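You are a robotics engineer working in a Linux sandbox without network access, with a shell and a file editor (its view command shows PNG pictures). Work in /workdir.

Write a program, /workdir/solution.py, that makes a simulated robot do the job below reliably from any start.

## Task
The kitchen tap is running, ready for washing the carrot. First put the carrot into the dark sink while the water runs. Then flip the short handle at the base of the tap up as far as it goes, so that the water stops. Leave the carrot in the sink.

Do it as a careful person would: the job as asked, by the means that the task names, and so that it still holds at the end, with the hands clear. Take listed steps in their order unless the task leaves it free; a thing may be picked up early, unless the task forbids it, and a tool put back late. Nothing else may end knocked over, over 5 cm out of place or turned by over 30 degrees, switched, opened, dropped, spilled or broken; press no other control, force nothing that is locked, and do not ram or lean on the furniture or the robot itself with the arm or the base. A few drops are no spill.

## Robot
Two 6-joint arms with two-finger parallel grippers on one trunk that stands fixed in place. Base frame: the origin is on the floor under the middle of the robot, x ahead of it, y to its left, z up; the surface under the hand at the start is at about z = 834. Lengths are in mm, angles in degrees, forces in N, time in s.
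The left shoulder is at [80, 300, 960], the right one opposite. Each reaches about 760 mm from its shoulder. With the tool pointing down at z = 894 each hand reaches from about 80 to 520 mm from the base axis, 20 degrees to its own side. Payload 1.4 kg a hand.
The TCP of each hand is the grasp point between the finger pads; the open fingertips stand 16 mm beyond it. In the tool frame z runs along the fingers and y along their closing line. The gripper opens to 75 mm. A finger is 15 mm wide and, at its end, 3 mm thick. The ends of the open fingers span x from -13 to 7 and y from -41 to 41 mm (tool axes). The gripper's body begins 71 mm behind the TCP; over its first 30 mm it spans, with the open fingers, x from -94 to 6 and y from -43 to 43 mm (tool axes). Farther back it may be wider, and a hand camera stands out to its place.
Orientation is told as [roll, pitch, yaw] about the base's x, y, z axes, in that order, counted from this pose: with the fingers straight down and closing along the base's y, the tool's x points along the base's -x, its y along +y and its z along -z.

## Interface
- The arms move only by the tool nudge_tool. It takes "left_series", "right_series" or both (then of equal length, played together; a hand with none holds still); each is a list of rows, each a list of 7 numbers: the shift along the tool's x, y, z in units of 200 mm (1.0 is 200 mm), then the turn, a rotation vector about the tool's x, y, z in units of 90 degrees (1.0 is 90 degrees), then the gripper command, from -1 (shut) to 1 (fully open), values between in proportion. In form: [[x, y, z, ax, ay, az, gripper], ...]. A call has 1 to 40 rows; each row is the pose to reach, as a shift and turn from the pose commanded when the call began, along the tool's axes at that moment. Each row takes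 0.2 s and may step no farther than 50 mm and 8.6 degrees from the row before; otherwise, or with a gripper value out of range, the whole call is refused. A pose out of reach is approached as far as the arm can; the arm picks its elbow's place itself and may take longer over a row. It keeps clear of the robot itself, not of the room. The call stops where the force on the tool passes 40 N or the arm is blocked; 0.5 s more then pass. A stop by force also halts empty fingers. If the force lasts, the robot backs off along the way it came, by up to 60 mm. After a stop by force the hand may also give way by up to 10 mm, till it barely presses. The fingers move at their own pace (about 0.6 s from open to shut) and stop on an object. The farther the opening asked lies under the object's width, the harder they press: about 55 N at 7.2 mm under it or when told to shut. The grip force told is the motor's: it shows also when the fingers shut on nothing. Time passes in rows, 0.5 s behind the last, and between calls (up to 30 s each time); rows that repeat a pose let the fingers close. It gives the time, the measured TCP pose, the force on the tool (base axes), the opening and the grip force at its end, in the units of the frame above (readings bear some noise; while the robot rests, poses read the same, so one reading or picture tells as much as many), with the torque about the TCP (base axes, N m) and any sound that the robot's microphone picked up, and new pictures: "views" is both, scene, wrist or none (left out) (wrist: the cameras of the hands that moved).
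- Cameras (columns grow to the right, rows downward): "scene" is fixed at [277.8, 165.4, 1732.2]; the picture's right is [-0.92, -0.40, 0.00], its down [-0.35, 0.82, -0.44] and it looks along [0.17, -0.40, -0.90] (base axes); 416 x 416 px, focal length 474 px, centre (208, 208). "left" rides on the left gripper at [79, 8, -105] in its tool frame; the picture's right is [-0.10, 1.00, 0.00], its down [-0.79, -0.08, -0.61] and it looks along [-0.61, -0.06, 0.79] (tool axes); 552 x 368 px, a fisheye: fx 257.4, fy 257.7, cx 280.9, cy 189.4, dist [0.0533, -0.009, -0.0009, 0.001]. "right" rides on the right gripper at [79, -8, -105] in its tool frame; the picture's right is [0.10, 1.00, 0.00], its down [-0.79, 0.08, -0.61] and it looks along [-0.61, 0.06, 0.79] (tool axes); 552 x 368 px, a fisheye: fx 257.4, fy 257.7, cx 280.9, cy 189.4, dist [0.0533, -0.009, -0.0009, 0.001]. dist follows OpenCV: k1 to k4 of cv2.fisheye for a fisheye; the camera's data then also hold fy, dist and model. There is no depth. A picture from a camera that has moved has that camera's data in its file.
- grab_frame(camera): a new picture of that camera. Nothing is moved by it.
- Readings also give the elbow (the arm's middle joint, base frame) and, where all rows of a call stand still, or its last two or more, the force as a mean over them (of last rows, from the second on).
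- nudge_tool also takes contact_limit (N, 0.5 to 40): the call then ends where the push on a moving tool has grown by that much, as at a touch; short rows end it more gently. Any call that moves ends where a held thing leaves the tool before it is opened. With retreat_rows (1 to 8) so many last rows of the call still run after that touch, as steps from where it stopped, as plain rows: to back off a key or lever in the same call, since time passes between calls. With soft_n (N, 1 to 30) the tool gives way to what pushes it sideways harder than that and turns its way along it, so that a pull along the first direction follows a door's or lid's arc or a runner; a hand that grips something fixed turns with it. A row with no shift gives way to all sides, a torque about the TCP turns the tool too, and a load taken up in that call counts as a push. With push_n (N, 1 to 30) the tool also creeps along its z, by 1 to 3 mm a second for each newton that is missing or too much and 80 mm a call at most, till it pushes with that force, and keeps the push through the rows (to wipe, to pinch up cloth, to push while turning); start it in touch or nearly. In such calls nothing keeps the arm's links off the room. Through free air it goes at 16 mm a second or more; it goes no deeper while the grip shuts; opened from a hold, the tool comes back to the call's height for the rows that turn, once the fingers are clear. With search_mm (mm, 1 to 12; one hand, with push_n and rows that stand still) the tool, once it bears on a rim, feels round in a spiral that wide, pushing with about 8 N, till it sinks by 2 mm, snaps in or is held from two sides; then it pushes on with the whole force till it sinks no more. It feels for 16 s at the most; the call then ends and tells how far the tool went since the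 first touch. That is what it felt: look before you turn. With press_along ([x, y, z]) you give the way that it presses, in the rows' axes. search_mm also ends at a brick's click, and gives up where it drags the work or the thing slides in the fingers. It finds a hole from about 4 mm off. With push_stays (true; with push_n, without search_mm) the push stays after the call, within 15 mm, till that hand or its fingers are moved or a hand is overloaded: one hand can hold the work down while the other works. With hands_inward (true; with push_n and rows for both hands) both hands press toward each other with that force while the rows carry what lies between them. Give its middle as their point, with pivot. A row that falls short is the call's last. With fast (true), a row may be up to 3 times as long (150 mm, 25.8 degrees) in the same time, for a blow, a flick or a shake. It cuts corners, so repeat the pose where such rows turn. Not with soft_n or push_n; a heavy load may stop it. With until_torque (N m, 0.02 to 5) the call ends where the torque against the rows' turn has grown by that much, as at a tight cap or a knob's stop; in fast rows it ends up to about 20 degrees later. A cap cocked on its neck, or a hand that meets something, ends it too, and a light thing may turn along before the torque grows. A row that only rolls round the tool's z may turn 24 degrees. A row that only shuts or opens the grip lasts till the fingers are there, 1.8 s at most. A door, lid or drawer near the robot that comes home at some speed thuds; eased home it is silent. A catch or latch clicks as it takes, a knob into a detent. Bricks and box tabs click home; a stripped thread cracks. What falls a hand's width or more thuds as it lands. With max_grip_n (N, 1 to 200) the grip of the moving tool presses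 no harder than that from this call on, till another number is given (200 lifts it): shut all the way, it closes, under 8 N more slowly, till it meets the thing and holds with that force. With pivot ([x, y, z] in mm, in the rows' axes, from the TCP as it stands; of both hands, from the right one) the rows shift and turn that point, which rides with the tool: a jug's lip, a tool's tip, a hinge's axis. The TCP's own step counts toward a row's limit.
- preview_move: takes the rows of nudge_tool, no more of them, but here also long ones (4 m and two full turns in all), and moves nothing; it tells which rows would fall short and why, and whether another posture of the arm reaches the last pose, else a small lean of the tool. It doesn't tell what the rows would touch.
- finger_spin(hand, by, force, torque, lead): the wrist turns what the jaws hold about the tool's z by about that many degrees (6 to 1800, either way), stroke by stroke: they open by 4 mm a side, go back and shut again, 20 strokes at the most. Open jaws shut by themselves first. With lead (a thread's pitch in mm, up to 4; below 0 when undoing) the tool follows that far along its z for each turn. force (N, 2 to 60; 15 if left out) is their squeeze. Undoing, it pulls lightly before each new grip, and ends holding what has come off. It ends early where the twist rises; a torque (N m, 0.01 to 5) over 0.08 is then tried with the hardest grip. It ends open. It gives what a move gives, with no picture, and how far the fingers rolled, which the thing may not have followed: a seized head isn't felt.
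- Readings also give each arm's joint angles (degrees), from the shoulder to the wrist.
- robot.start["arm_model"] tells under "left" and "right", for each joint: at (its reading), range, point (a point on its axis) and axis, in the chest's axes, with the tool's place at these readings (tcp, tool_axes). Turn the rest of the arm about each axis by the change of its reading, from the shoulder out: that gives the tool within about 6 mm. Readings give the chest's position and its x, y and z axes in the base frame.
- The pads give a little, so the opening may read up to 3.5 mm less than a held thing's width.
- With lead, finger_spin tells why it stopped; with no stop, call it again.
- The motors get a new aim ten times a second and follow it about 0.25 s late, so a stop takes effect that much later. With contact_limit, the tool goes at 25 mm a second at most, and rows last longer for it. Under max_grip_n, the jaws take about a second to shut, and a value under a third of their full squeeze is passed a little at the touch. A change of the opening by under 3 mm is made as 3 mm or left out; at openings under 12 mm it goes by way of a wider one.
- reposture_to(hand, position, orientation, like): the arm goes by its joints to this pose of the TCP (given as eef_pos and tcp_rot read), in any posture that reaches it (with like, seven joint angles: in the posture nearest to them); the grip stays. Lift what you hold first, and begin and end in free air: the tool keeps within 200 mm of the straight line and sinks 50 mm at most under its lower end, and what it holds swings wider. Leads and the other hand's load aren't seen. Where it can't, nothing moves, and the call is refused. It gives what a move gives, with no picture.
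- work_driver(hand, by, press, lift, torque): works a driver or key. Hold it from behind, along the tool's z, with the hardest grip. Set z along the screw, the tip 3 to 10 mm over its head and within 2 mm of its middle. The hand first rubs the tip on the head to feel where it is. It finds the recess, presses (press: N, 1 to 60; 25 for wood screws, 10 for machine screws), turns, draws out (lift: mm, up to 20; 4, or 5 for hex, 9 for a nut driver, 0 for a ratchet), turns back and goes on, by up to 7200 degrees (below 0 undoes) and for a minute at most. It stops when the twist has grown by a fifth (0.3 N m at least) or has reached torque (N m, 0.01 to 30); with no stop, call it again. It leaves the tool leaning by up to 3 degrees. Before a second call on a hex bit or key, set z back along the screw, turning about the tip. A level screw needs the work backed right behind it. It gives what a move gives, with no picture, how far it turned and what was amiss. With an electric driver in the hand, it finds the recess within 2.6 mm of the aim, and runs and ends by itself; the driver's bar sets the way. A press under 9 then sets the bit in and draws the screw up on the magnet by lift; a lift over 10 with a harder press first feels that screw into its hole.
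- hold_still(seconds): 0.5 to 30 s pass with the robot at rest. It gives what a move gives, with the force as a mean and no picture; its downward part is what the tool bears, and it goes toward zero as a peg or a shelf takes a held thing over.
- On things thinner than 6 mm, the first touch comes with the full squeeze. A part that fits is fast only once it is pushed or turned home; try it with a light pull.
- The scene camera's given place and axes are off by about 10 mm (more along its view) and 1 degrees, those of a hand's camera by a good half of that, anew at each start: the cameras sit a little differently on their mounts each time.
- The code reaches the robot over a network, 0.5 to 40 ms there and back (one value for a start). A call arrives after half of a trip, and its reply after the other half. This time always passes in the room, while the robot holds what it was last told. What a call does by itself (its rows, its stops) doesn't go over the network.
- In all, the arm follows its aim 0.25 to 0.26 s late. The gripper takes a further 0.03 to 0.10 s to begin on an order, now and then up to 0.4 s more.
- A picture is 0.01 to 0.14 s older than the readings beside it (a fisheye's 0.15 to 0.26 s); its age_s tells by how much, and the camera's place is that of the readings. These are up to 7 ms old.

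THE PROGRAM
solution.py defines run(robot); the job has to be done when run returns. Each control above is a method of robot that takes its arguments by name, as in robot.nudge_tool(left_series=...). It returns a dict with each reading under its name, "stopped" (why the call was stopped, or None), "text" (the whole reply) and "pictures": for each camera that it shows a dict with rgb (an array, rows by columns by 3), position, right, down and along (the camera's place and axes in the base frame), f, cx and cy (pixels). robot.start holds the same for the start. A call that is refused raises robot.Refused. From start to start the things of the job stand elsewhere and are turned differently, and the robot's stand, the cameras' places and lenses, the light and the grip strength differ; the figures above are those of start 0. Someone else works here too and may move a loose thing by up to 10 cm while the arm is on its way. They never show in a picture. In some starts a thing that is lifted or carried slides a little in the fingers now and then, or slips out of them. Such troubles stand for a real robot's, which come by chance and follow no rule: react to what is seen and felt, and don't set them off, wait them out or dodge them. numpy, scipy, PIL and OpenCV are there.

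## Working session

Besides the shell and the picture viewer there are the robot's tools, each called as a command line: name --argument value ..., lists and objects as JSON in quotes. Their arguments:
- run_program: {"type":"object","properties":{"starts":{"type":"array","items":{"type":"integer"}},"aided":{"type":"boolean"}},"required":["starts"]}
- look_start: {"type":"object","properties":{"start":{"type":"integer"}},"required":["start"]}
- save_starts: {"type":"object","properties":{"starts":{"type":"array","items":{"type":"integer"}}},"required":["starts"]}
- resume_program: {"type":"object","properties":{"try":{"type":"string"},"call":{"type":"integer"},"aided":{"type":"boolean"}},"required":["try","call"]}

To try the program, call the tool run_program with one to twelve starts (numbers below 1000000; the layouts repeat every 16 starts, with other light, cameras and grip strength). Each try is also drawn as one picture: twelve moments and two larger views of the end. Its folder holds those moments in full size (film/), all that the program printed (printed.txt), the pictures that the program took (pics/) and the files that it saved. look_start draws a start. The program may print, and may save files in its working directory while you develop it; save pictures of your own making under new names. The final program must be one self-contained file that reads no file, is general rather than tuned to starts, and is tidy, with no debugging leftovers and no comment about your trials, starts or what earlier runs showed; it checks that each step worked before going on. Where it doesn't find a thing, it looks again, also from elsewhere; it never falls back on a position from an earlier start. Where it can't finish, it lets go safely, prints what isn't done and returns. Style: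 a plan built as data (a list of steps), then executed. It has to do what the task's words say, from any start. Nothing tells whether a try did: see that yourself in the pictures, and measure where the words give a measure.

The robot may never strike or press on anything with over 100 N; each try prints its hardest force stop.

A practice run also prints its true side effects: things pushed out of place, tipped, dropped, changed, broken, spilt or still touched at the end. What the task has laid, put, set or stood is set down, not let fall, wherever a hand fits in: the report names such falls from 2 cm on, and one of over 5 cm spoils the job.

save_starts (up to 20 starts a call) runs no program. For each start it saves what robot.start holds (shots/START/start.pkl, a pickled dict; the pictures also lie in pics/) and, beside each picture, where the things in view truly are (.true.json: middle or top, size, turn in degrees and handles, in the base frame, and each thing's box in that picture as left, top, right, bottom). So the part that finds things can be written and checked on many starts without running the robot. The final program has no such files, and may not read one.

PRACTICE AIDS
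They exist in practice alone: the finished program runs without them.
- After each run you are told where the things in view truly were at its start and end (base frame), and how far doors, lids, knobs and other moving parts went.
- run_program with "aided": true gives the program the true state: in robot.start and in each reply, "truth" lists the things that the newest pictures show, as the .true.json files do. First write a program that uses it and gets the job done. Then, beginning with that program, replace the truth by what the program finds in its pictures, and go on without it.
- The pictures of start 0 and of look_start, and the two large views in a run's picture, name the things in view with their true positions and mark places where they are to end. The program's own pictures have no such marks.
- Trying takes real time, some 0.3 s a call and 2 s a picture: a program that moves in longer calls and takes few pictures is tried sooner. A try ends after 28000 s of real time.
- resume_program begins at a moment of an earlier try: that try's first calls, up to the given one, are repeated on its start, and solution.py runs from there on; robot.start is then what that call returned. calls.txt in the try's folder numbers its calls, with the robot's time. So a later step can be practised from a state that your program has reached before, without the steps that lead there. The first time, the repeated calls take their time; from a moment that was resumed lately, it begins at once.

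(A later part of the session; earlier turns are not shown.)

View /workdir/runs/030_start8000/film.png

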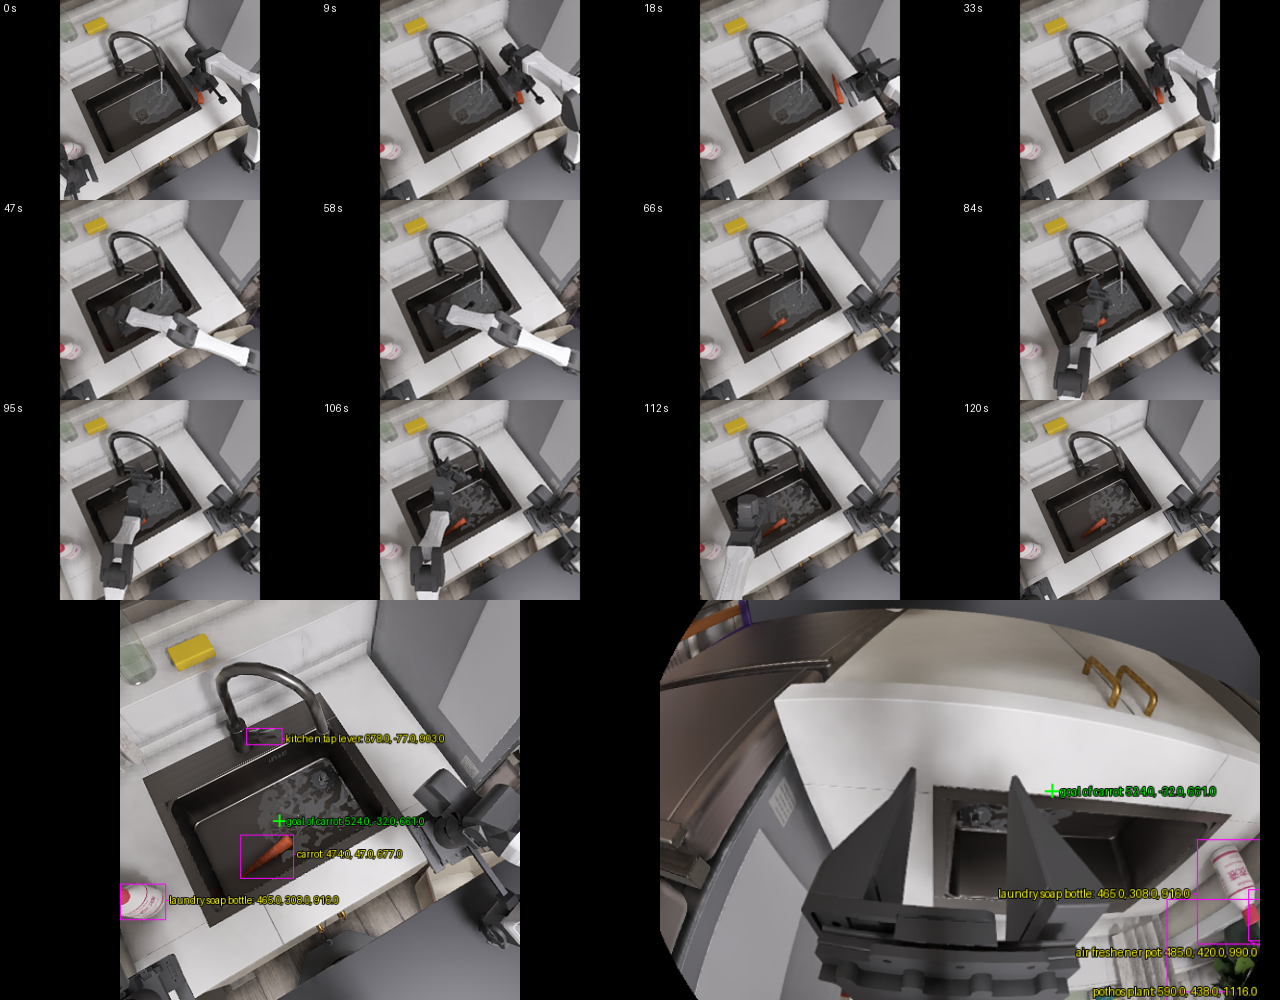

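run_program --starts '[8012,8013,8014,8015,9024,9025,9026,9027,9028,9033,9034,9039]' --aided false

```text
start 8012: the program ran to its end; ended at 123 s after 70 calls; force stops 0; side effects: none; picture: runs/031_start8012/film.png
truly, at the start (base frame, mm): carrot middle [509.0, -223.0, 850.0], turned -25.0 degrees; sink top [574.0, 118.0, 661.0], turned -90.0 degrees; kitchen tap lever middle [722.0, 68.0, 883.0], turned to 35.0 degrees (shut 0.0, open 35.0); laundry soap bottle middle [515.0, 458.0, 916.0], turned -80.0 degrees; air freshener pot middle [535.0, 570.0, 990.0], turned -90.0 degrees; sink plug middle [650.0, -50.0, 676.0], turned -90.0 degrees; middle fridge door middle [359.0, -604.0, 834.0], turned to 0.0 degrees (shut 0.0, open 92.0); pothos plant middle [640.0, 588.0, 1116.0], turned -90.0 degrees; kitchen tap spout middle [698.0, 43.0, 1072.0], turned to 0.0 degrees (shut 0.0, open -45.0); left sink cabinet door middle [329.0, 331.0, 448.0], turned to 0.0 degrees (shut 0.0, open 90.0)
truly, at the end (base frame, mm): carrot middle [576.0, 92.0, 686.0], turned 93.0 degrees; sink top [574.0, 118.0, 661.0], turned -90.0 degrees; kitchen tap lever middle [728.0, 73.0, 903.0], turned to 0.0 degrees (shut 0.0, open 35.0); laundry soap bottle middle [515.0, 458.0, 916.0], turned -80.0 degrees; air freshener pot middle [535.0, 570.0, 990.0], turned -90.0 degrees; middle fridge door middle [359.0, -604.0, 834.0], turned to 0.0 degrees (shut 0.0, open 92.0)
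truly, parts that move: kitchen tap lever turns from 0 (shut) to 35 (open) degrees: 35 at the start, -0 to 35 on the way, 0 at the end; middle fridge door turns from 0 (shut) to 92 (open) degrees: 0 at the start, 0 to 0 on the way, 0 at the end; kitchen tap spout turns from 0 (shut) to -45 (open) degrees: 0 at the start, 0 to 0 on the way, 0 at the end; left sink cabinet door turns from 0 (shut) to 90 (open) degrees: 0 at the start, 0 to 0 on the way, 0 at the end; right sink cabinet door turns from 0 (shut) to 90 (open) degrees: 0 at the start, 0 to 0 on the way, 0 at the end; chiller drawer slides from 0 (shut) to 271 (open) mm: 0 at the start, 0 to 0 on the way, 0 at the end
The carrot lies in the sink and the tap is shut.

start 8013: the program ran to its end; ended at 132 s after 74 calls; force stops 0; side effects: none; picture: runs/031_start8013/film.png
truly, at the start (base frame, mm): carrot middle [541.0, -247.0, 851.0], turned -86.0 degrees; sink top [524.0, 68.0, 661.0], turned -90.0 degrees; kitchen tap lever middle [672.0, 18.0, 883.0], turned to 35.0 degrees (shut 0.0, open 35.0); laundry soap bottle middle [465.0, 408.0, 916.0], turned -80.0 degrees; air freshener pot middle [485.0, 520.0, 990.0], turned -90.0 degrees; middle fridge door middle [309.0, -654.0, 834.0], turned to 0.0 degrees (shut 0.0, open 92.0); pothos plant middle [590.0, 538.0, 1116.0], turned -90.0 degrees; sink plug middle [600.0, -100.0, 676.0], turned -90.0 degrees; kitchen tap spout middle [648.0, -7.0, 1072.0], turned to 0.0 degrees (shut 0.0, open -45.0)
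truly, at the end (base frame, mm): carrot middle [501.0, 52.0, 676.0], turned -62.0 degrees; sink top [524.0, 68.0, 661.0], turned -90.0 degrees; kitchen tap lever middle [678.0, 23.0, 903.0], turned to 0.0 degrees (shut 0.0, open 35.0); laundry soap bottle middle [465.0, 408.0, 916.0], turned -80.0 degrees; air freshener pot middle [485.0, 520.0, 990.0], turned -90.0 degrees; middle fridge door middle [309.0, -654.0, 834.0], turned to 0.0 degrees (shut 0.0, open 92.0)
truly, parts that move: kitchen tap lever turns from 0 (shut) to 35 (open) degrees: 35 at the start, -0 to 35 on the way, 0 at the end; middle fridge door turns from 0 (shut) to 92 (open) degrees: 0 at the start, 0 to 0 on the way, 0 at the end; kitchen tap spout turns from 0 (shut) to -45 (open) degrees: 0 at the start, 0 to 0 on the way, 0 at the end; left sink cabinet door turns from 0 (shut) to 90 (open) degrees: 0 at the start, 0 to 0 on the way, 0 at the end
The carrot lies in the sink and the tap is shut.

start 8014: the program ran to its end; ended at 125 s after 71 calls; force stops 0; side effects: none; picture: runs/031_start8014/film.png
truly, at the start (base frame, mm): carrot middle [455.0, -241.0, 850.0], turned 43.0 degrees; sink top [524.0, 68.0, 661.0], turned -90.0 degrees; kitchen tap lever middle [672.0, 18.0, 883.0], turned to 35.0 degrees (shut 0.0, open 35.0); laundry soap bottle middle [465.0, 408.0, 916.0], turned -80.0 degrees; air freshener pot middle [485.0, 520.0, 990.0], turned -90.0 degrees; middle fridge door middle [309.0, -654.0, 834.0], turned to 0.0 degrees (shut 0.0, open 92.0); pothos plant middle [590.0, 538.0, 1116.0], turned -90.0 degrees; sink plug middle [600.0, -100.0, 676.0], turned -90.0 degrees; kitchen tap spout middle [648.0, -7.0, 1072.0], turned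 to 0.0 degrees (shut 0.0, open -45.0)
truly, at the end (base frame, mm): carrot middle [506.0, 46.0, 677.0], turned -66.0 degrees; sink top [524.0, 68.0, 661.0], turned -90.0 degrees; kitchen tap lever middle [678.0, 23.0, 903.0], turned to 0.0 degrees (shut 0.0, open 35.0); laundry soap bottle middle [465.0, 408.0, 916.0], turned -80.0 degrees; air freshener pot middle [485.0, 520.0, 990.0], turned -90.0 degrees; middle fridge door middle [309.0, -654.0, 834.0], turned to 0.0 degrees (shut 0.0, open 92.0)
truly, parts that move: kitchen tap lever turns from 0 (shut) to 35 (open) degrees: 35 at the start, -0 to 35 on the way, 0 at the end; middle fridge door turns from 0 (shut) to 92 (open) degrees: 0 at the start, 0 to 0 on the way, 0 at the end; kitchen tap spout turns from 0 (shut) to -45 (open) degrees: 0 at the start, 0 to 0 on the way, -0 at the end; right sink cabinet door turns from 0 (shut) to 90 (open) degrees: 0 at the start, 0 to 0 on the way, 0 at the end; left sink cabinet door turns from 0 (shut) to 90 (open) degrees: 0 at the start, 0 to 0 on the way, 0 at the end
The carrot lies in the sink and the tap is shut.

start 8015: the program ran to its end; ended at 124 s after 71 calls; force stops 0; side effects: none; picture: runs/031_start8015/film.png
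truly, at the start (base frame, mm): carrot middle [410.0, -219.0, 850.0], turned -20.0 degrees; sink top [574.0, 118.0, 661.0], turned -90.0 degrees; kitchen tap lever middle [722.0, 68.0, 883.0], turned to 35.0 degrees (shut 0.0, open 35.0); laundry soap bottle middle [515.0, 458.0, 916.0], turned -80.0 degrees; air freshener pot middle [535.0, 570.0, 990.0], turned -90.0 degrees; sink plug middle [650.0, -50.0, 676.0], turned -90.0 degrees; middle fridge door middle [359.0, -604.0, 834.0], turned to 0.0 degrees (shut 0.0, open 92.0); vinegar bottle middle [430.0, -539.0, 1179.0], turned -92.0 degrees; pothos plant middle [640.0, 588.0, 1116.0], turned -90.0 degrees; kitchen tap spout middle [698.0, 43.0, 1072.0], turned to 0.0 degrees (shut 0.0, open -45.0); left sink cabinet door middle [329.0, 331.0, 448.0], turned to 0.0 degrees (shut 0.0, open 90.0)
truly, at the end (base frame, mm): carrot middle [531.0, 55.0, 677.0], turned -82.0 degrees; sink top [574.0, 118.0, 661.0], turned -90.0 degrees; kitchen tap lever middle [728.0, 73.0, 903.0], turned to 0.0 degrees (shut 0.0, open 35.0); laundry soap bottle middle [515.0, 458.0, 916.0], turned -80.0 degrees; air freshener pot middle [535.0, 570.0, 990.0], turned -90.0 degrees; vinegar bottle middle [430.0, -539.0, 1179.0], turned -92.0 degrees; middle fridge door middle [359.0, -604.0, 834.0], turned to 0.0 degrees (shut 0.0, open 92.0)
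truly, parts that move: kitchen tap lever turns from 0 (shut) to 35 (open) degrees: 35 at the start, -0 to 35 on the way, 0 at the end; middle fridge door turns from 0 (shut) to 92 (open) degrees: 0 at the start, 0 to 0 on the way, 0 at the end; kitchen tap spout turns from 0 (shut) to -45 (open) degrees: 0 at the start, 0 to 0 on the way, 0 at the end; left sink cabinet door turns from 0 (shut) to 90 (open) degrees: 0 at the start, 0 to 0 on the way, 0 at the end; right sink cabinet door turns from 0 (shut) to 90 (open) degrees: 0 at the start, 0 to 0 on the way, 0 at the end
The carrot lies in the sink and the tap is shut.

start 9024: the program ran to its end; ended at 127 s after 76 calls; force stops 0; side effects: none; picture: runs/031_start9024/film.png
truly, at the start (base frame, mm): carrot middle [456.0, -312.0, 850.0], turned 162.0 degrees; sink top [524.0, -32.0, 661.0], turned -90.0 degrees; kitchen tap lever middle [672.0, -82.0, 883.0], turned to 35.0 degrees (shut 0.0, open 35.0); laundry soap bottle middle [465.0, 308.0, 916.0], turned -80.0 degrees; air freshener pot middle [485.0, 420.0, 990.0], turned -90.0 degrees; sink plug middle [600.0, -200.0, 676.0], turned -90.0 degrees; pothos plant middle [590.0, 438.0, 1116.0], turned -90.0 degrees; kitchen tap spout middle [648.0, -107.0, 1072.0], turned to 0.0 degrees (shut 0.0, open -45.0)
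truly, at the end (base frame, mm): carrot middle [471.0, 46.0, 677.0], turned -84.0 degrees; sink top [524.0, -32.0, 661.0], turned -90.0 degrees; kitchen tap lever middle [678.0, -77.0, 903.0], turned to 0.0 degrees (shut 0.0, open 35.0); laundry soap bottle middle [465.0, 308.0, 916.0], turned -80.0 degrees; air freshener pot middle [485.0, 420.0, 990.0], turned -90.0 degrees; pothos plant middle [590.0, 438.0, 1116.0], turned -90.0 degrees
truly, parts that move: kitchen tap lever turns from 0 (shut) to 35 (open) degrees: 35 at the start, -0 to 35 on the way, 0 at the end; kitchen tap spout turns from 0 (shut) to -45 (open) degrees: 0 at the start, 0 to 0 on the way, 0 at the end; right sink cabinet door turns from 0 (shut) to 90 (open) degrees: 0 at the start, 0 to 0 on the way, 0 at the end; left sink cabinet door turns from 0 (shut) to 90 (open) degrees: 0 at the start, 0 to 0 on the way, 0 at the end
The carrot lies in the sink and the tap is shut.

start 9025: the program ran to its end; ended at 123 s after 69 calls; force stops 0; side effects: none; picture: runs/031_start9025/film.png
truly, at the start (base frame, mm): carrot middle [414.0, -204.0, 850.0], turned -122.0 degrees; sink top [574.0, 118.0, 661.0], turned -90.0 degrees; kitchen tap lever middle [722.0, 68.0, 883.0], turned to 35.0 degrees (shut 0.0, open 35.0); laundry soap bottle middle [515.0, 458.0, 916.0], turned -80.0 degrees; air freshener pot middle [535.0, 570.0, 990.0], turned -90.0 degrees; sink plug middle [650.0, -50.0, 676.0], turned -90.0 degrees; middle fridge door middle [359.0, -604.0, 834.0], turned to 0.0 degrees (shut 0.0, open 92.0); pothos plant middle [640.0, 588.0, 1116.0], turned -90.0 degrees; kitchen tap spout middle [698.0, 43.0, 1072.0], turned to 0.0 degrees (shut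 0.0, open -45.0); left sink cabinet door middle [329.0, 331.0, 448.0], turned to 0.0 degrees (shut 0.0, open 90.0)
truly, at the end (base frame, mm): carrot middle [531.0, 30.0, 677.0], turned 98.0 degrees; sink top [574.0, 118.0, 661.0], turned -90.0 degrees; kitchen tap lever middle [728.0, 73.0, 903.0], turned to 0.0 degrees (shut 0.0, open 35.0); laundry soap bottle middle [515.0, 458.0, 916.0], turned -80.0 degrees; air freshener pot middle [535.0, 570.0, 990.0], turned -90.0 degrees; middle fridge door middle [359.0, -604.0, 834.0], turned to 0.0 degrees (shut 0.0, open 92.0)
truly, parts that move: kitchen tap lever turns from 0 (shut) to 35 (open) degrees: 35 at the start, -0 to 35 on the way, 0 at the end; middle fridge door turns from 0 (shut) to 92 (open) degrees: 0 at the start, 0 to 0 on the way, 0 at the end; kitchen tap spout turns from 0 (shut) to -45 (open) degrees: 0 at the start, 0 to 0 on the way, 0 at the end; left sink cabinet door turns from 0 (shut) to 90 (open) degrees: 0 at the start, 0 to 0 on the way, 0 at the end; right sink cabinet door turns from 0 (shut) to 90 (open) degrees: 0 at the start, 0 to 0 on the way, 0 at the end
The carrot lies in the sink and the tap is shut.

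start 9026: the program ran to its end; ended at 133 s after 72 calls; force stops 0; side effects: none; picture: runs/031_start9026/film.png
truly, at the start (base frame, mm): carrot middle [402.0, -237.0, 850.0], turned -36.0 degrees; sink top [574.0, 118.0, 661.0], turned -90.0 degrees; kitchen tap lever middle [722.0, 68.0, 883.0], turned to 35.0 degrees (shut 0.0, open 35.0); laundry soap bottle middle [515.0, 458.0, 916.0], turned -80.0 degrees; air freshener pot middle [535.0, 570.0, 990.0], turned -90.0 degrees; sink plug middle [650.0, -50.0, 676.0], turned -90.0 degrees; middle fridge door middle [359.0, -604.0, 834.0], turned to 0.0 degrees (shut 0.0, open 92.0); pothos plant middle [640.0, 588.0, 1116.0], turned -90.0 degrees; kitchen tap spout middle [698.0, 43.0, 1072.0], turned to 0.0 degrees (shut 0.0, open -45.0); left sink cabinet door middle [329.0, 331.0, 448.0], turned to 0.0 degrees (shut 0.0, open 90.0)
truly, at the end (base frame, mm): carrot middle [542.0, 48.0, 677.0], turned 101.0 degrees; sink top [574.0, 118.0, 661.0], turned -90.0 degrees; kitchen tap lever middle [728.0, 73.0, 903.0], turned to 0.0 degrees (shut 0.0, open 35.0); laundry soap bottle middle [515.0, 458.0, 916.0], turned -80.0 degrees; air freshener pot middle [535.0, 570.0, 990.0], turned -90.0 degrees; middle fridge door middle [359.0, -604.0, 834.0], turned to 0.0 degrees (shut 0.0, open 92.0)
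truly, parts that move: kitchen tap lever turns from 0 (shut) to 35 (open) degrees: 35 at the start, -0 to 35 on the way, 0 at the end; middle fridge door turns from 0 (shut) to 92 (open) degrees: 0 at the start, 0 to 0 on the way, 0 at the end; kitchen tap spout turns from 0 (shut) to -45 (open) degrees: 0 at the start, 0 to 0 on the way, 0 at the end; left sink cabinet door turns from 0 (shut) to 90 (open) degrees: 0 at the start, 0 to 0 on the way, 0 at the end; right sink cabinet door turns from 0 (shut) to 90 (open) degrees: 0 at the start, 0 to 0 on the way, 0 at the end
The carrot lies in the sink and the tap is shut.

start 9027: the program ran to its end; ended at 126 s after 70 calls; force stops 0; side effects: none; picture: runs/031_start9027/film.png
truly, at the start (base frame, mm): carrot middle [380.0, -249.0, 850.0], turned -42.0 degrees; sink top [574.0, 118.0, 661.0], turned -90.0 degrees; kitchen tap lever middle [722.0, 68.0, 883.0], turned to 35.0 degrees (shut 0.0, open 35.0); laundry soap bottle middle [515.0, 458.0, 916.0], turned -80.0 degrees; air freshener pot middle [535.0, 570.0, 990.0], turned -90.0 degrees; sink plug middle [650.0, -50.0, 676.0], turned -90.0 degrees; middle fridge door middle [359.0, -604.0, 834.0], turned to 0.0 degrees (shut 0.0, open 92.0); pothos plant middle [640.0, 588.0, 1116.0], turned -90.0 degrees; kitchen tap spout middle [698.0, 43.0, 1072.0], turned to 0.0 degrees (shut 0.0, open -45.0); left sink cabinet door middle [329.0, 331.0, 448.0], turned to 0.0 degrees (shut 0.0, open 90.0)
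truly, at the end (base frame, mm): carrot middle [546.0, 78.0, 677.0], turned 102.0 degrees; sink top [574.0, 118.0, 661.0], turned -90.0 degrees; kitchen tap lever middle [728.0, 73.0, 903.0], turned to 0.0 degrees (shut 0.0, open 35.0); laundry soap bottle middle [515.0, 458.0, 916.0], turned -80.0 degrees; air freshener pot middle [535.0, 570.0, 990.0], turned -90.0 degrees; middle fridge door middle [359.0, -604.0, 834.0], turned to 0.0 degrees (shut 0.0, open 92.0)
truly, parts that move: kitchen tap lever turns from 0 (shut) to 35 (open) degrees: 35 at the start, -0 to 35 on the way, 0 at the end; middle fridge door turns from 0 (shut) to 92 (open) degrees: 0 at the start, 0 to 0 on the way, 0 at the end; kitchen tap spout turns from 0 (shut) to -45 (open) degrees: 0 at the start, 0 to 0 on the way, 0 at the end; left sink cabinet door turns from 0 (shut) to 90 (open) degrees: 0 at the start, 0 to 0 on the way, 0 at the end
The carrot lies in the sink and the tap is shut.

start 9028: the program ran to its end; ended at 129 s after 71 calls; force stops 0; side effects: none; picture: runs/031_start9028/film.png
truly, at the start (base frame, mm): carrot middle [489.0, -208.0, 850.0], turned 73.0 degrees; sink top [574.0, 118.0, 661.0], turned -90.0 degrees; kitchen tap lever middle [722.0, 68.0, 883.0], turned to 35.0 degrees (shut 0.0, open 35.0); laundry soap bottle middle [515.0, 458.0, 916.0], turned -80.0 degrees; air freshener pot middle [535.0, 570.0, 990.0], turned -90.0 degrees; sink plug middle [650.0, -50.0, 676.0], turned -90.0 degrees; middle fridge door middle [359.0, -604.0, 834.0], turned to 0.0 degrees (shut 0.0, open 92.0); pothos plant middle [640.0, 588.0, 1116.0], turned -90.0 degrees; kitchen tap spout middle [698.0, 43.0, 1072.0], turned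 to 0.0 degrees (shut 0.0, open -45.0); left sink cabinet door middle [329.0, 331.0, 448.0], turned to 0.0 degrees (shut 0.0, open 90.0)
truly, at the end (base frame, mm): carrot middle [529.0, 49.0, 677.0], turned -77.0 degrees; sink top [574.0, 118.0, 661.0], turned -90.0 degrees; kitchen tap lever middle [728.0, 73.0, 903.0], turned to 0.0 degrees (shut 0.0, open 35.0); laundry soap bottle middle [515.0, 458.0, 916.0], turned -80.0 degrees; air freshener pot middle [535.0, 570.0, 990.0], turned -90.0 degrees; middle fridge door middle [359.0, -604.0, 834.0], turned to 0.0 degrees (shut 0.0, open 92.0)
truly, parts that move: kitchen tap lever turns from 0 (shut) to 35 (open) degrees: 35 at the start, -0 to 35 on the way, 0 at the end; middle fridge door turns from 0 (shut) to 92 (open) degrees: 0 at the start, 0 to 0 on the way, 0 at the end; kitchen tap spout turns from 0 (shut) to -45 (open) degrees: 0 at the start, 0 to 0 on the way, 0 at the end; left sink cabinet door turns from 0 (shut) to 90 (open) degrees: 0 at the start, 0 to 0 on the way, 0 at the end; right sink cabinet door turns from 0 (shut) to 90 (open) degrees: 0 at the start, 0 to 0 on the way, 0 at the end
The carrot lies in the sink and the tap is shut.

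start 9033: the program ran to its end; ended at 126 s after 72 calls; force stops 0; side effects: none; picture: runs/031_start9033/film.png
truly, at the start (base frame, mm): carrot middle [531.0, -257.0, 850.0], turned 159.0 degrees; sink top [574.0, 118.0, 661.0], turned -90.0 degrees; kitchen tap lever middle [722.0, 68.0, 883.0], turned to 35.0 degrees (shut 0.0, open 35.0); laundry soap bottle middle [515.0, 458.0, 916.0], turned -80.0 degrees; air freshener pot middle [535.0, 570.0, 990.0], turned -90.0 degrees; sink plug middle [650.0, -50.0, 676.0], turned -90.0 degrees; middle fridge door middle [359.0, -604.0, 834.0], turned to 0.0 degrees (shut 0.0, open 92.0); pothos plant middle [640.0, 588.0, 1116.0], turned -90.0 degrees; kitchen tap spout middle [698.0, 43.0, 1072.0], turned to 0.0 degrees (shut 0.0, open -45.0); left sink cabinet door middle [329.0, 331.0, 448.0], turned to 0.0 degrees (shut 0.0, open 90.0)
truly, at the end (base frame, mm): carrot middle [560.0, 150.0, 676.0], turned -103.0 degrees; sink top [574.0, 118.0, 661.0], turned -90.0 degrees; kitchen tap lever middle [728.0, 73.0, 903.0], turned to 0.0 degrees (shut 0.0, open 35.0); laundry soap bottle middle [515.0, 458.0, 916.0], turned -80.0 degrees; air freshener pot middle [535.0, 570.0, 990.0], turned -90.0 degrees; middle fridge door middle [359.0, -604.0, 834.0], turned to 0.0 degrees (shut 0.0, open 92.0)
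truly, parts that move: kitchen tap lever turns from 0 (shut) to 35 (open) degrees: 35 at the start, -0 to 35 on the way, 0 at the end; middle fridge door turns from 0 (shut) to 92 (open) degrees: 0 at the start, 0 to 0 on the way, 0 at the end; kitchen tap spout turns from 0 (shut) to -45 (open) degrees: 0 at the start, 0 to 0 on the way, 0 at the end; left sink cabinet door turns from 0 (shut) to 90 (open) degrees: 0 at the start, 0 to 0 on the way, 0 at the end; chiller drawer slides from 0 (shut) to 271 (open) mm: 0 at the start, 0 to 0 on the way, 0 at the end; right sink cabinet door turns from 0 (shut) to 90 (open) degrees: 0 at the start, 0 to 0 on the way, 0 at the end
The carrot lies in the sink and the tap is shut.

start 9034: the program ran to its end; ended at 123 s after 71 calls; force stops 0; side effects: none; picture: runs/031_start9034/film.png
truly, at the start (base frame, mm): carrot middle [461.0, -332.0, 850.0], turned 156.0 degrees; sink top [524.0, 18.0, 661.0], turned -90.0 degrees; kitchen tap lever middle [672.0, -32.0, 883.0], turned to 35.0 degrees (shut 0.0, open 35.0); laundry soap bottle middle [465.0, 358.0, 916.0], turned -80.0 degrees; air freshener pot middle [485.0, 470.0, 990.0], turned -90.0 degrees; sink plug middle [600.0, -150.0, 676.0], turned -90.0 degrees; pothos plant middle [590.0, 488.0, 1116.0], turned -90.0 degrees; kitchen tap spout middle [648.0, -57.0, 1072.0], turned to 0.0 degrees (shut 0.0, open -45.0); middle fridge door middle [309.0, -704.0, 834.0], turned to 0.0 degrees (shut 0.0, open 92.0); chiller drawer middle [493.0, -689.0, 750.0], slid to 0.0 (shut 0.0, open 271.0); left sink cabinet door middle [279.0, 231.0, 448.0], turned to 0.0 degrees (shut 0.0, open 90.0)
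truly, at the end (base frame, mm): carrot middle [463.0, 19.0, 677.0], turned -91.0 degrees; sink top [524.0, 18.0, 661.0], turned -90.0 degrees; kitchen tap lever middle [678.0, -27.0, 903.0], turned to 0.0 degrees (shut 0.0, open 35.0); laundry soap bottle middle [465.0, 358.0, 916.0], turned -80.0 degrees; air freshener pot middle [485.0, 470.0, 990.0], turned -90.0 degrees; pothos plant middle [590.0, 488.0, 1116.0], turned -90.0 degrees
truly, parts that move: kitchen tap lever turns from 0 (shut) to 35 (open) degrees: 35 at the start, -0 to 35 on the way, 0 at the end; kitchen tap spout turns from 0 (shut) to -45 (open) degrees: 0 at the start, 0 to 0 on the way, -0 at the end; middle fridge door turns from 0 (shut) to 92 (open) degrees: 0 at the start, 0 to 0 on the way, 0 at the end; chiller drawer slides from 0 (shut) to 271 (open) mm: 0 at the start, 0 to 0 on the way, 0 at the end; left sink cabinet door turns from 0 (shut) to 90 (open) degrees: 0 at the start, 0 to 0 on the way, 0 at the end; right sink cabinet door turns from 0 (shut) to 90 (open) degrees: 0 at the start, 0 to 0 on the way, 0 at the end
The carrot lies in the sink and the tap is shut.

start 9039: the program ran to its end; ended at 124 s after 71 calls; force stops 0; side effects: none; picture: runs/031_start9039/film.png
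truly, at the start (base frame, mm): carrot middle [410.0, -219.0, 850.0], turned -20.0 degrees; sink top [574.0, 118.0, 661.0], turned -90.0 degrees; kitchen tap lever middle [722.0, 68.0, 883.0], turned to 35.0 degrees (shut 0.0, open 35.0); laundry soap bottle middle [515.0, 458.0, 916.0], turned -80.0 degrees; air freshener pot middle [535.0, 570.0, 990.0], turned -90.0 degrees; sink plug middle [650.0, -50.0, 676.0], turned -90.0 degrees; middle fridge door middle [359.0, -604.0, 834.0], turned to 0.0 degrees (shut 0.0, open 92.0); pothos plant middle [640.0, 588.0, 1116.0], turned -90.0 degrees; kitchen tap spout middle [698.0, 43.0, 1072.0], turned to 0.0 degrees (shut 0.0, open -45.0); left sink cabinet door middle [329.0, 331.0, 448.0], turned to 0.0 degrees (shut 0.0, open 90.0)
truly, at the end (base frame, mm): carrot middle [539.0, 54.0, 677.0], turned -82.0 degrees; sink top [574.0, 118.0, 661.0], turned -90.0 degrees; kitchen tap lever middle [728.0, 73.0, 903.0], turned to 0.0 degrees (shut 0.0, open 35.0); laundry soap bottle middle [515.0, 458.0, 916.0], turned -80.0 degrees; air freshener pot middle [535.0, 570.0, 990.0], turned -90.0 degrees; middle fridge door middle [359.0, -604.0, 834.0], turned to 0.0 degrees (shut 0.0, open 92.0)
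truly, parts that move: kitchen tap lever turns from 0 (shut) to 35 (open) degrees: 35 at the start, -0 to 35 on the way, 0 at the end; middle fridge door turns from 0 (shut) to 92 (open) degrees: 0 at the start, 0 to 0 on the way, 0 at the end; kitchen tap spout turns from 0 (shut) to -45 (open) degrees: 0 at the start, 0 to 0 on the way, 0 at the end; left sink cabinet door turns from 0 (shut) to 90 (open) degrees: 0 at the start, 0 to 0 on the way, 0 at the end; right sink cabinet door turns from 0 (shut) to 90 (open) degrees: 0 at the start, 0 to 0 on the way, 0 at the end
The carrot lies in the sink and the tap is shut.
```

View /workdir/runs/031_start8012/film.png

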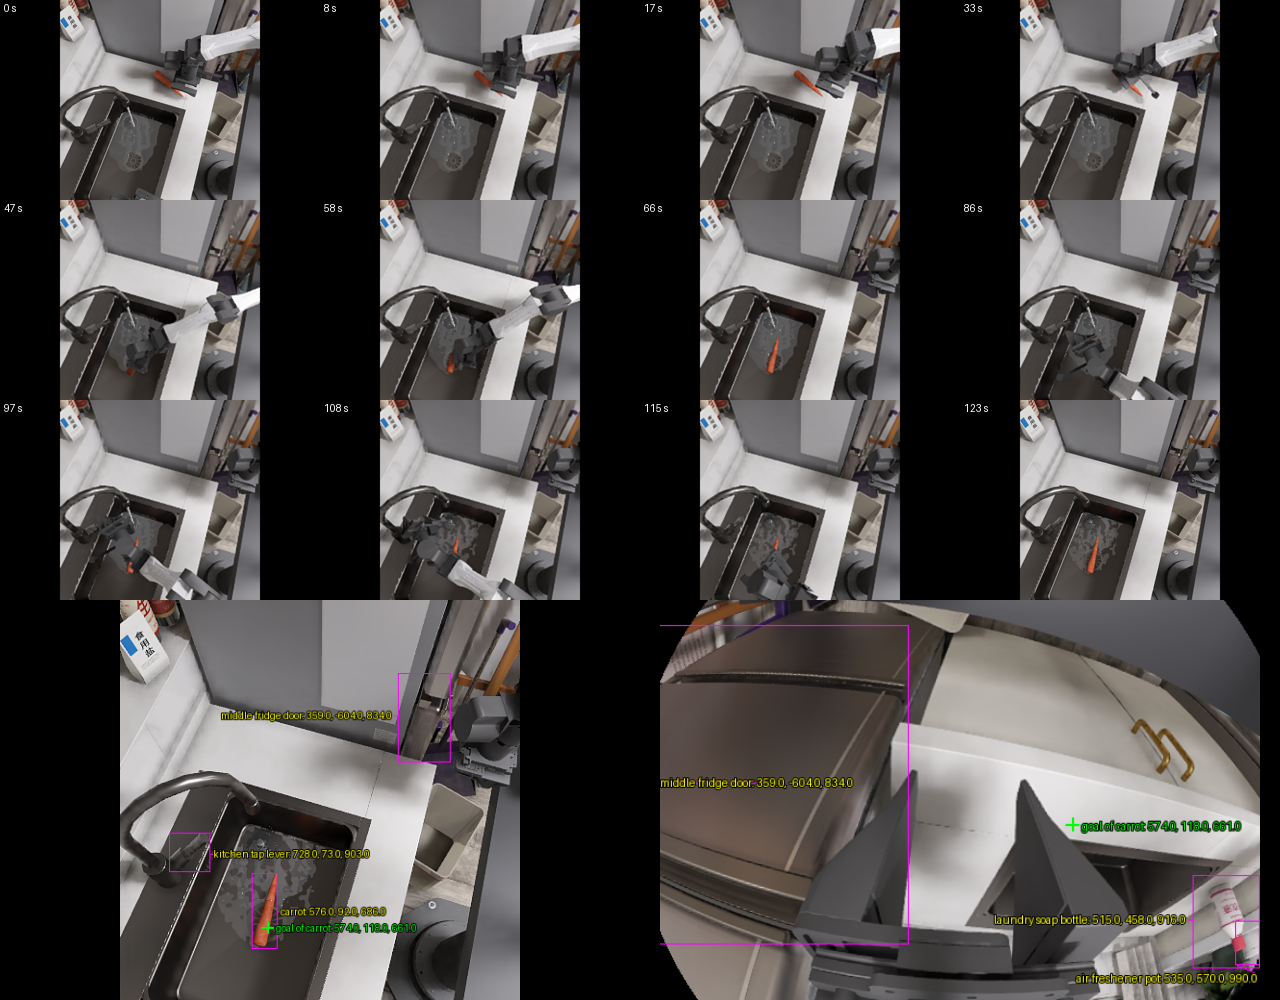

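```bash
cd /workdir && ls runs/031_start8012 runs/031_start8012/film runs/031_start8012/pics | head -90 && cat runs/031_start8012/calls.txt | cut -c1-170 | sed -n 1,75p
```

```text
runs/031_start8012:
calls.txt
film
film.png
pics
printed.txt
solution.py

runs/031_start8012/film:
00_0s.png
01_8s.png
02_17s.png
03_33s.png
04_47s.png
05_58s.png
06_66s.png
07_86s.png
08_97s.png
09_108s.png
10_115s.png
11_123s.png

runs/031_start8012/pics:
000_left.json
000_left.png
000_right.json
000_right.png
000_scene.json
000_scene.png
001_scene.json
001_scene.png
002_left.json
002_left.png
003_right.json
003_right.png
010_right.json
010_right.png
014_right.json
014_right.png
019_right.json
019_right.png
029_right.json
029_right.png
033_right.json
033_right.png
044_right.json
044_right.png
049_left.json
049_left.png
053_left.json
053_left.png
058_left.json
058_left.png
085_left.json
085_left.png
1 0.0 s grab_frame
2 1.8 s grab_frame
3 1.9 s grab_frame
4 3.2 s nudge_tool
5 4.5 s nudge_tool
6 8.4 s nudge_tool
7 11.8 s nudge_tool
8 12.8 s hold_still
9 12.8 s grab_frame
10 17.1 s nudge_tool
11 18.1 s hold_still
12 18.1 s grab_frame
13 21.9 s nudge_tool
14 25.7 s nudge_tool
15 26.7 s hold_still
16 26.7 s grab_frame
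17 30.3 s nudge_tool
18 32.8 s nudge_tool
19 34.0 s nudge_tool
20 34.8 s nudge_tool
21 36.5 s nudge_tool
22 38.2 s nudge_tool
23 39.2 s hold_still
24 39.2 s grab_frame
25 46.7 s nudge_tool
26 47.8 s hold_still
27 47.8 s grab_frame
28 50.3 s nudge_tool
29 51.2 s nudge_tool
30 52.2 s nudge_tool
31 53.1 s nudge_tool
32 54.0 s nudge_tool
33 55.0 s nudge_tool
34 57.1 s nudge_tool
35 58.1 s hold_still
36 58.1 s grab_frame
37 66.1 s nudge_tool
38 69.8 s nudge_tool
39 70.8 s hold_still
40 70.8 s grab_frame
41 75.8 s nudge_tool
42 76.8 s hold_still
43 76.8 s grab_frame
44 80.2 s nudge_tool
45 85.8 s nudge_tool
46 86.8 s hold_still
47 86.8 s grab_frame
48 88.8 s nudge_tool
49 89.6 s nudge_tool
50 91.5 s nudge_tool
51 92.6 s nudge_tool
52 93.6 s nudge_tool
53 94.5 s nudge_tool
54 95.4 s nudge_tool
55 96.7 s nudge_tool
56 97.8 s nudge_tool
57 98.7 s nudge_tool
58 99.6 s nudge_tool
59 101.0 s nudge_tool
60 102.3 s nudge_tool
61 103.4 s nudge_tool
62 104.3 s nudge_tool
63 105.2 s nudge_tool
64 107.2 s nudge_tool
65 108.1 s nudge_tool
66 110.0 s nudge_tool
67 115.1 s nudge_tool
68 116.1 s hold_still
69 116.2 s grab_frame
70 122.6 s nudge_tool
```

```bash
cd /workdir && python -c "
from PIL import Image
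d='runs/031_start8012/pics/'
names=['033_right.png','044_right.png','053_left.png','085_left.png']
ims=[Image.open(d+n).convert('RGB') for n in names]
w,h=ims[0].size
o=Image.new('RGB',(2*w,2*h))
for i,im in enumerate(ims): o.paste(im,((i%2)*w,(i//2)*h))
o.save('/tmp/check_8012.png')
"
cmp solution.py runs/031_start8012/solution.py && cmp solution.py runs/030_start8000/solution.py && echo same-file
grep -nE "open\(|pickle|truth|imread|imwrite|\.save\(|json|debug|TRACE" solution.py; echo "grep done"; sed -n '/^PLAN/,$p' solution.py | tail -70
```

```text
same-file
grep done
PLAN = [
    Step('find the sink', find_the_sink),
    Step('raise the hands', raise_the_hands),
    Step('draw the left arm back', partial(park, side='left')),
    Step('calibrate the right camera', partial(calibrate, side='right')),
    Step('find the carrot', find_the_carrot),
    CarrotStep('line up with the carrot', line_up_with_the_carrot),
    CarrotStep('reach down to it', reach_down_to_the_carrot),
    CarrotStep('pick it up', pick_it_up),
    CarrotStep('carry it into the sink', carry_it_into_the_sink),
    CarrotStep('set it down', set_it_down),
    CarrotStep('see it in the sink', see_it_in_the_sink),
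    Step('draw the right arm back', partial(park, side='right')),
    Step('calibrate the left camera', partial(calibrate, side='left')),
    Step('look at the tap', look_at_the_tap),
    LeverStep('reach under the lever', reach_under_the_lever),
    LeverStep('lift the lever', lift_the_lever),
    LeverStep('see the water stopped', see_the_water_stopped),
    Step('draw the left arm back again', partial(park, side='left')),
]
FAILURES_ALLOWED = 4        # for each step


def attempt(job, aim, action):
    """Carries out an action; False, with the reason printed, if it fails."""
    try:
        action(job)
    except (Trouble, job.robot.Refused) as trouble:
        print(f'Could not {aim}: {trouble}.')
        return False
    return True


def run(robot):
    job, aims, failures, at = Job(robot), [step.aim for step in PLAN], Counter(), 0
    while at < len(PLAN):
        step = PLAN[at]
        if (step.unless and step.unless(job)) or attempt(job, step.aim, step.action):
            at += 1
            continue
        if step.remedy:
            attempt(job, 'free the hand', step.remedy)
        failures[step.aim] += 1
        if failures[step.aim] > FAILURES_ALLOWED:
            attempt(job, 'clear the hands', clear_the_hands)
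            print('Giving up. Not done:', ', '.join(aims[at:]) + '.')
            return
        at = aims.index(step.back_to or step.aim)
    print('The carrot lies in the sink and the tap is shut.')
```

View /tmp/check_8012.png

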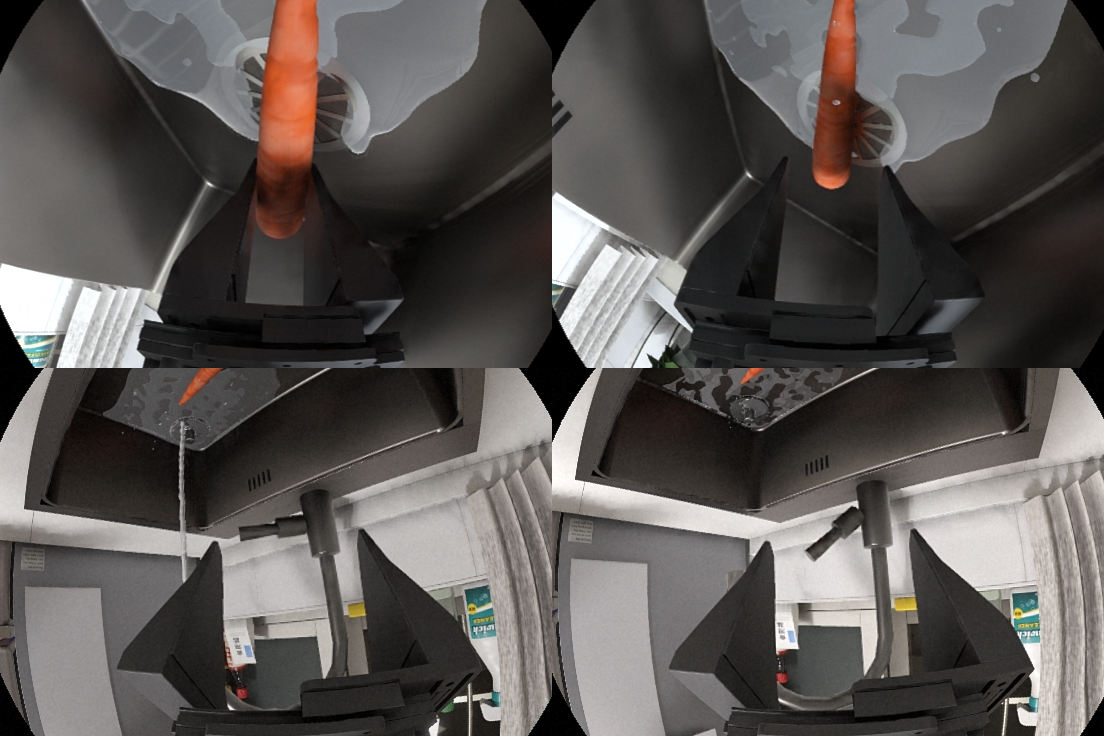

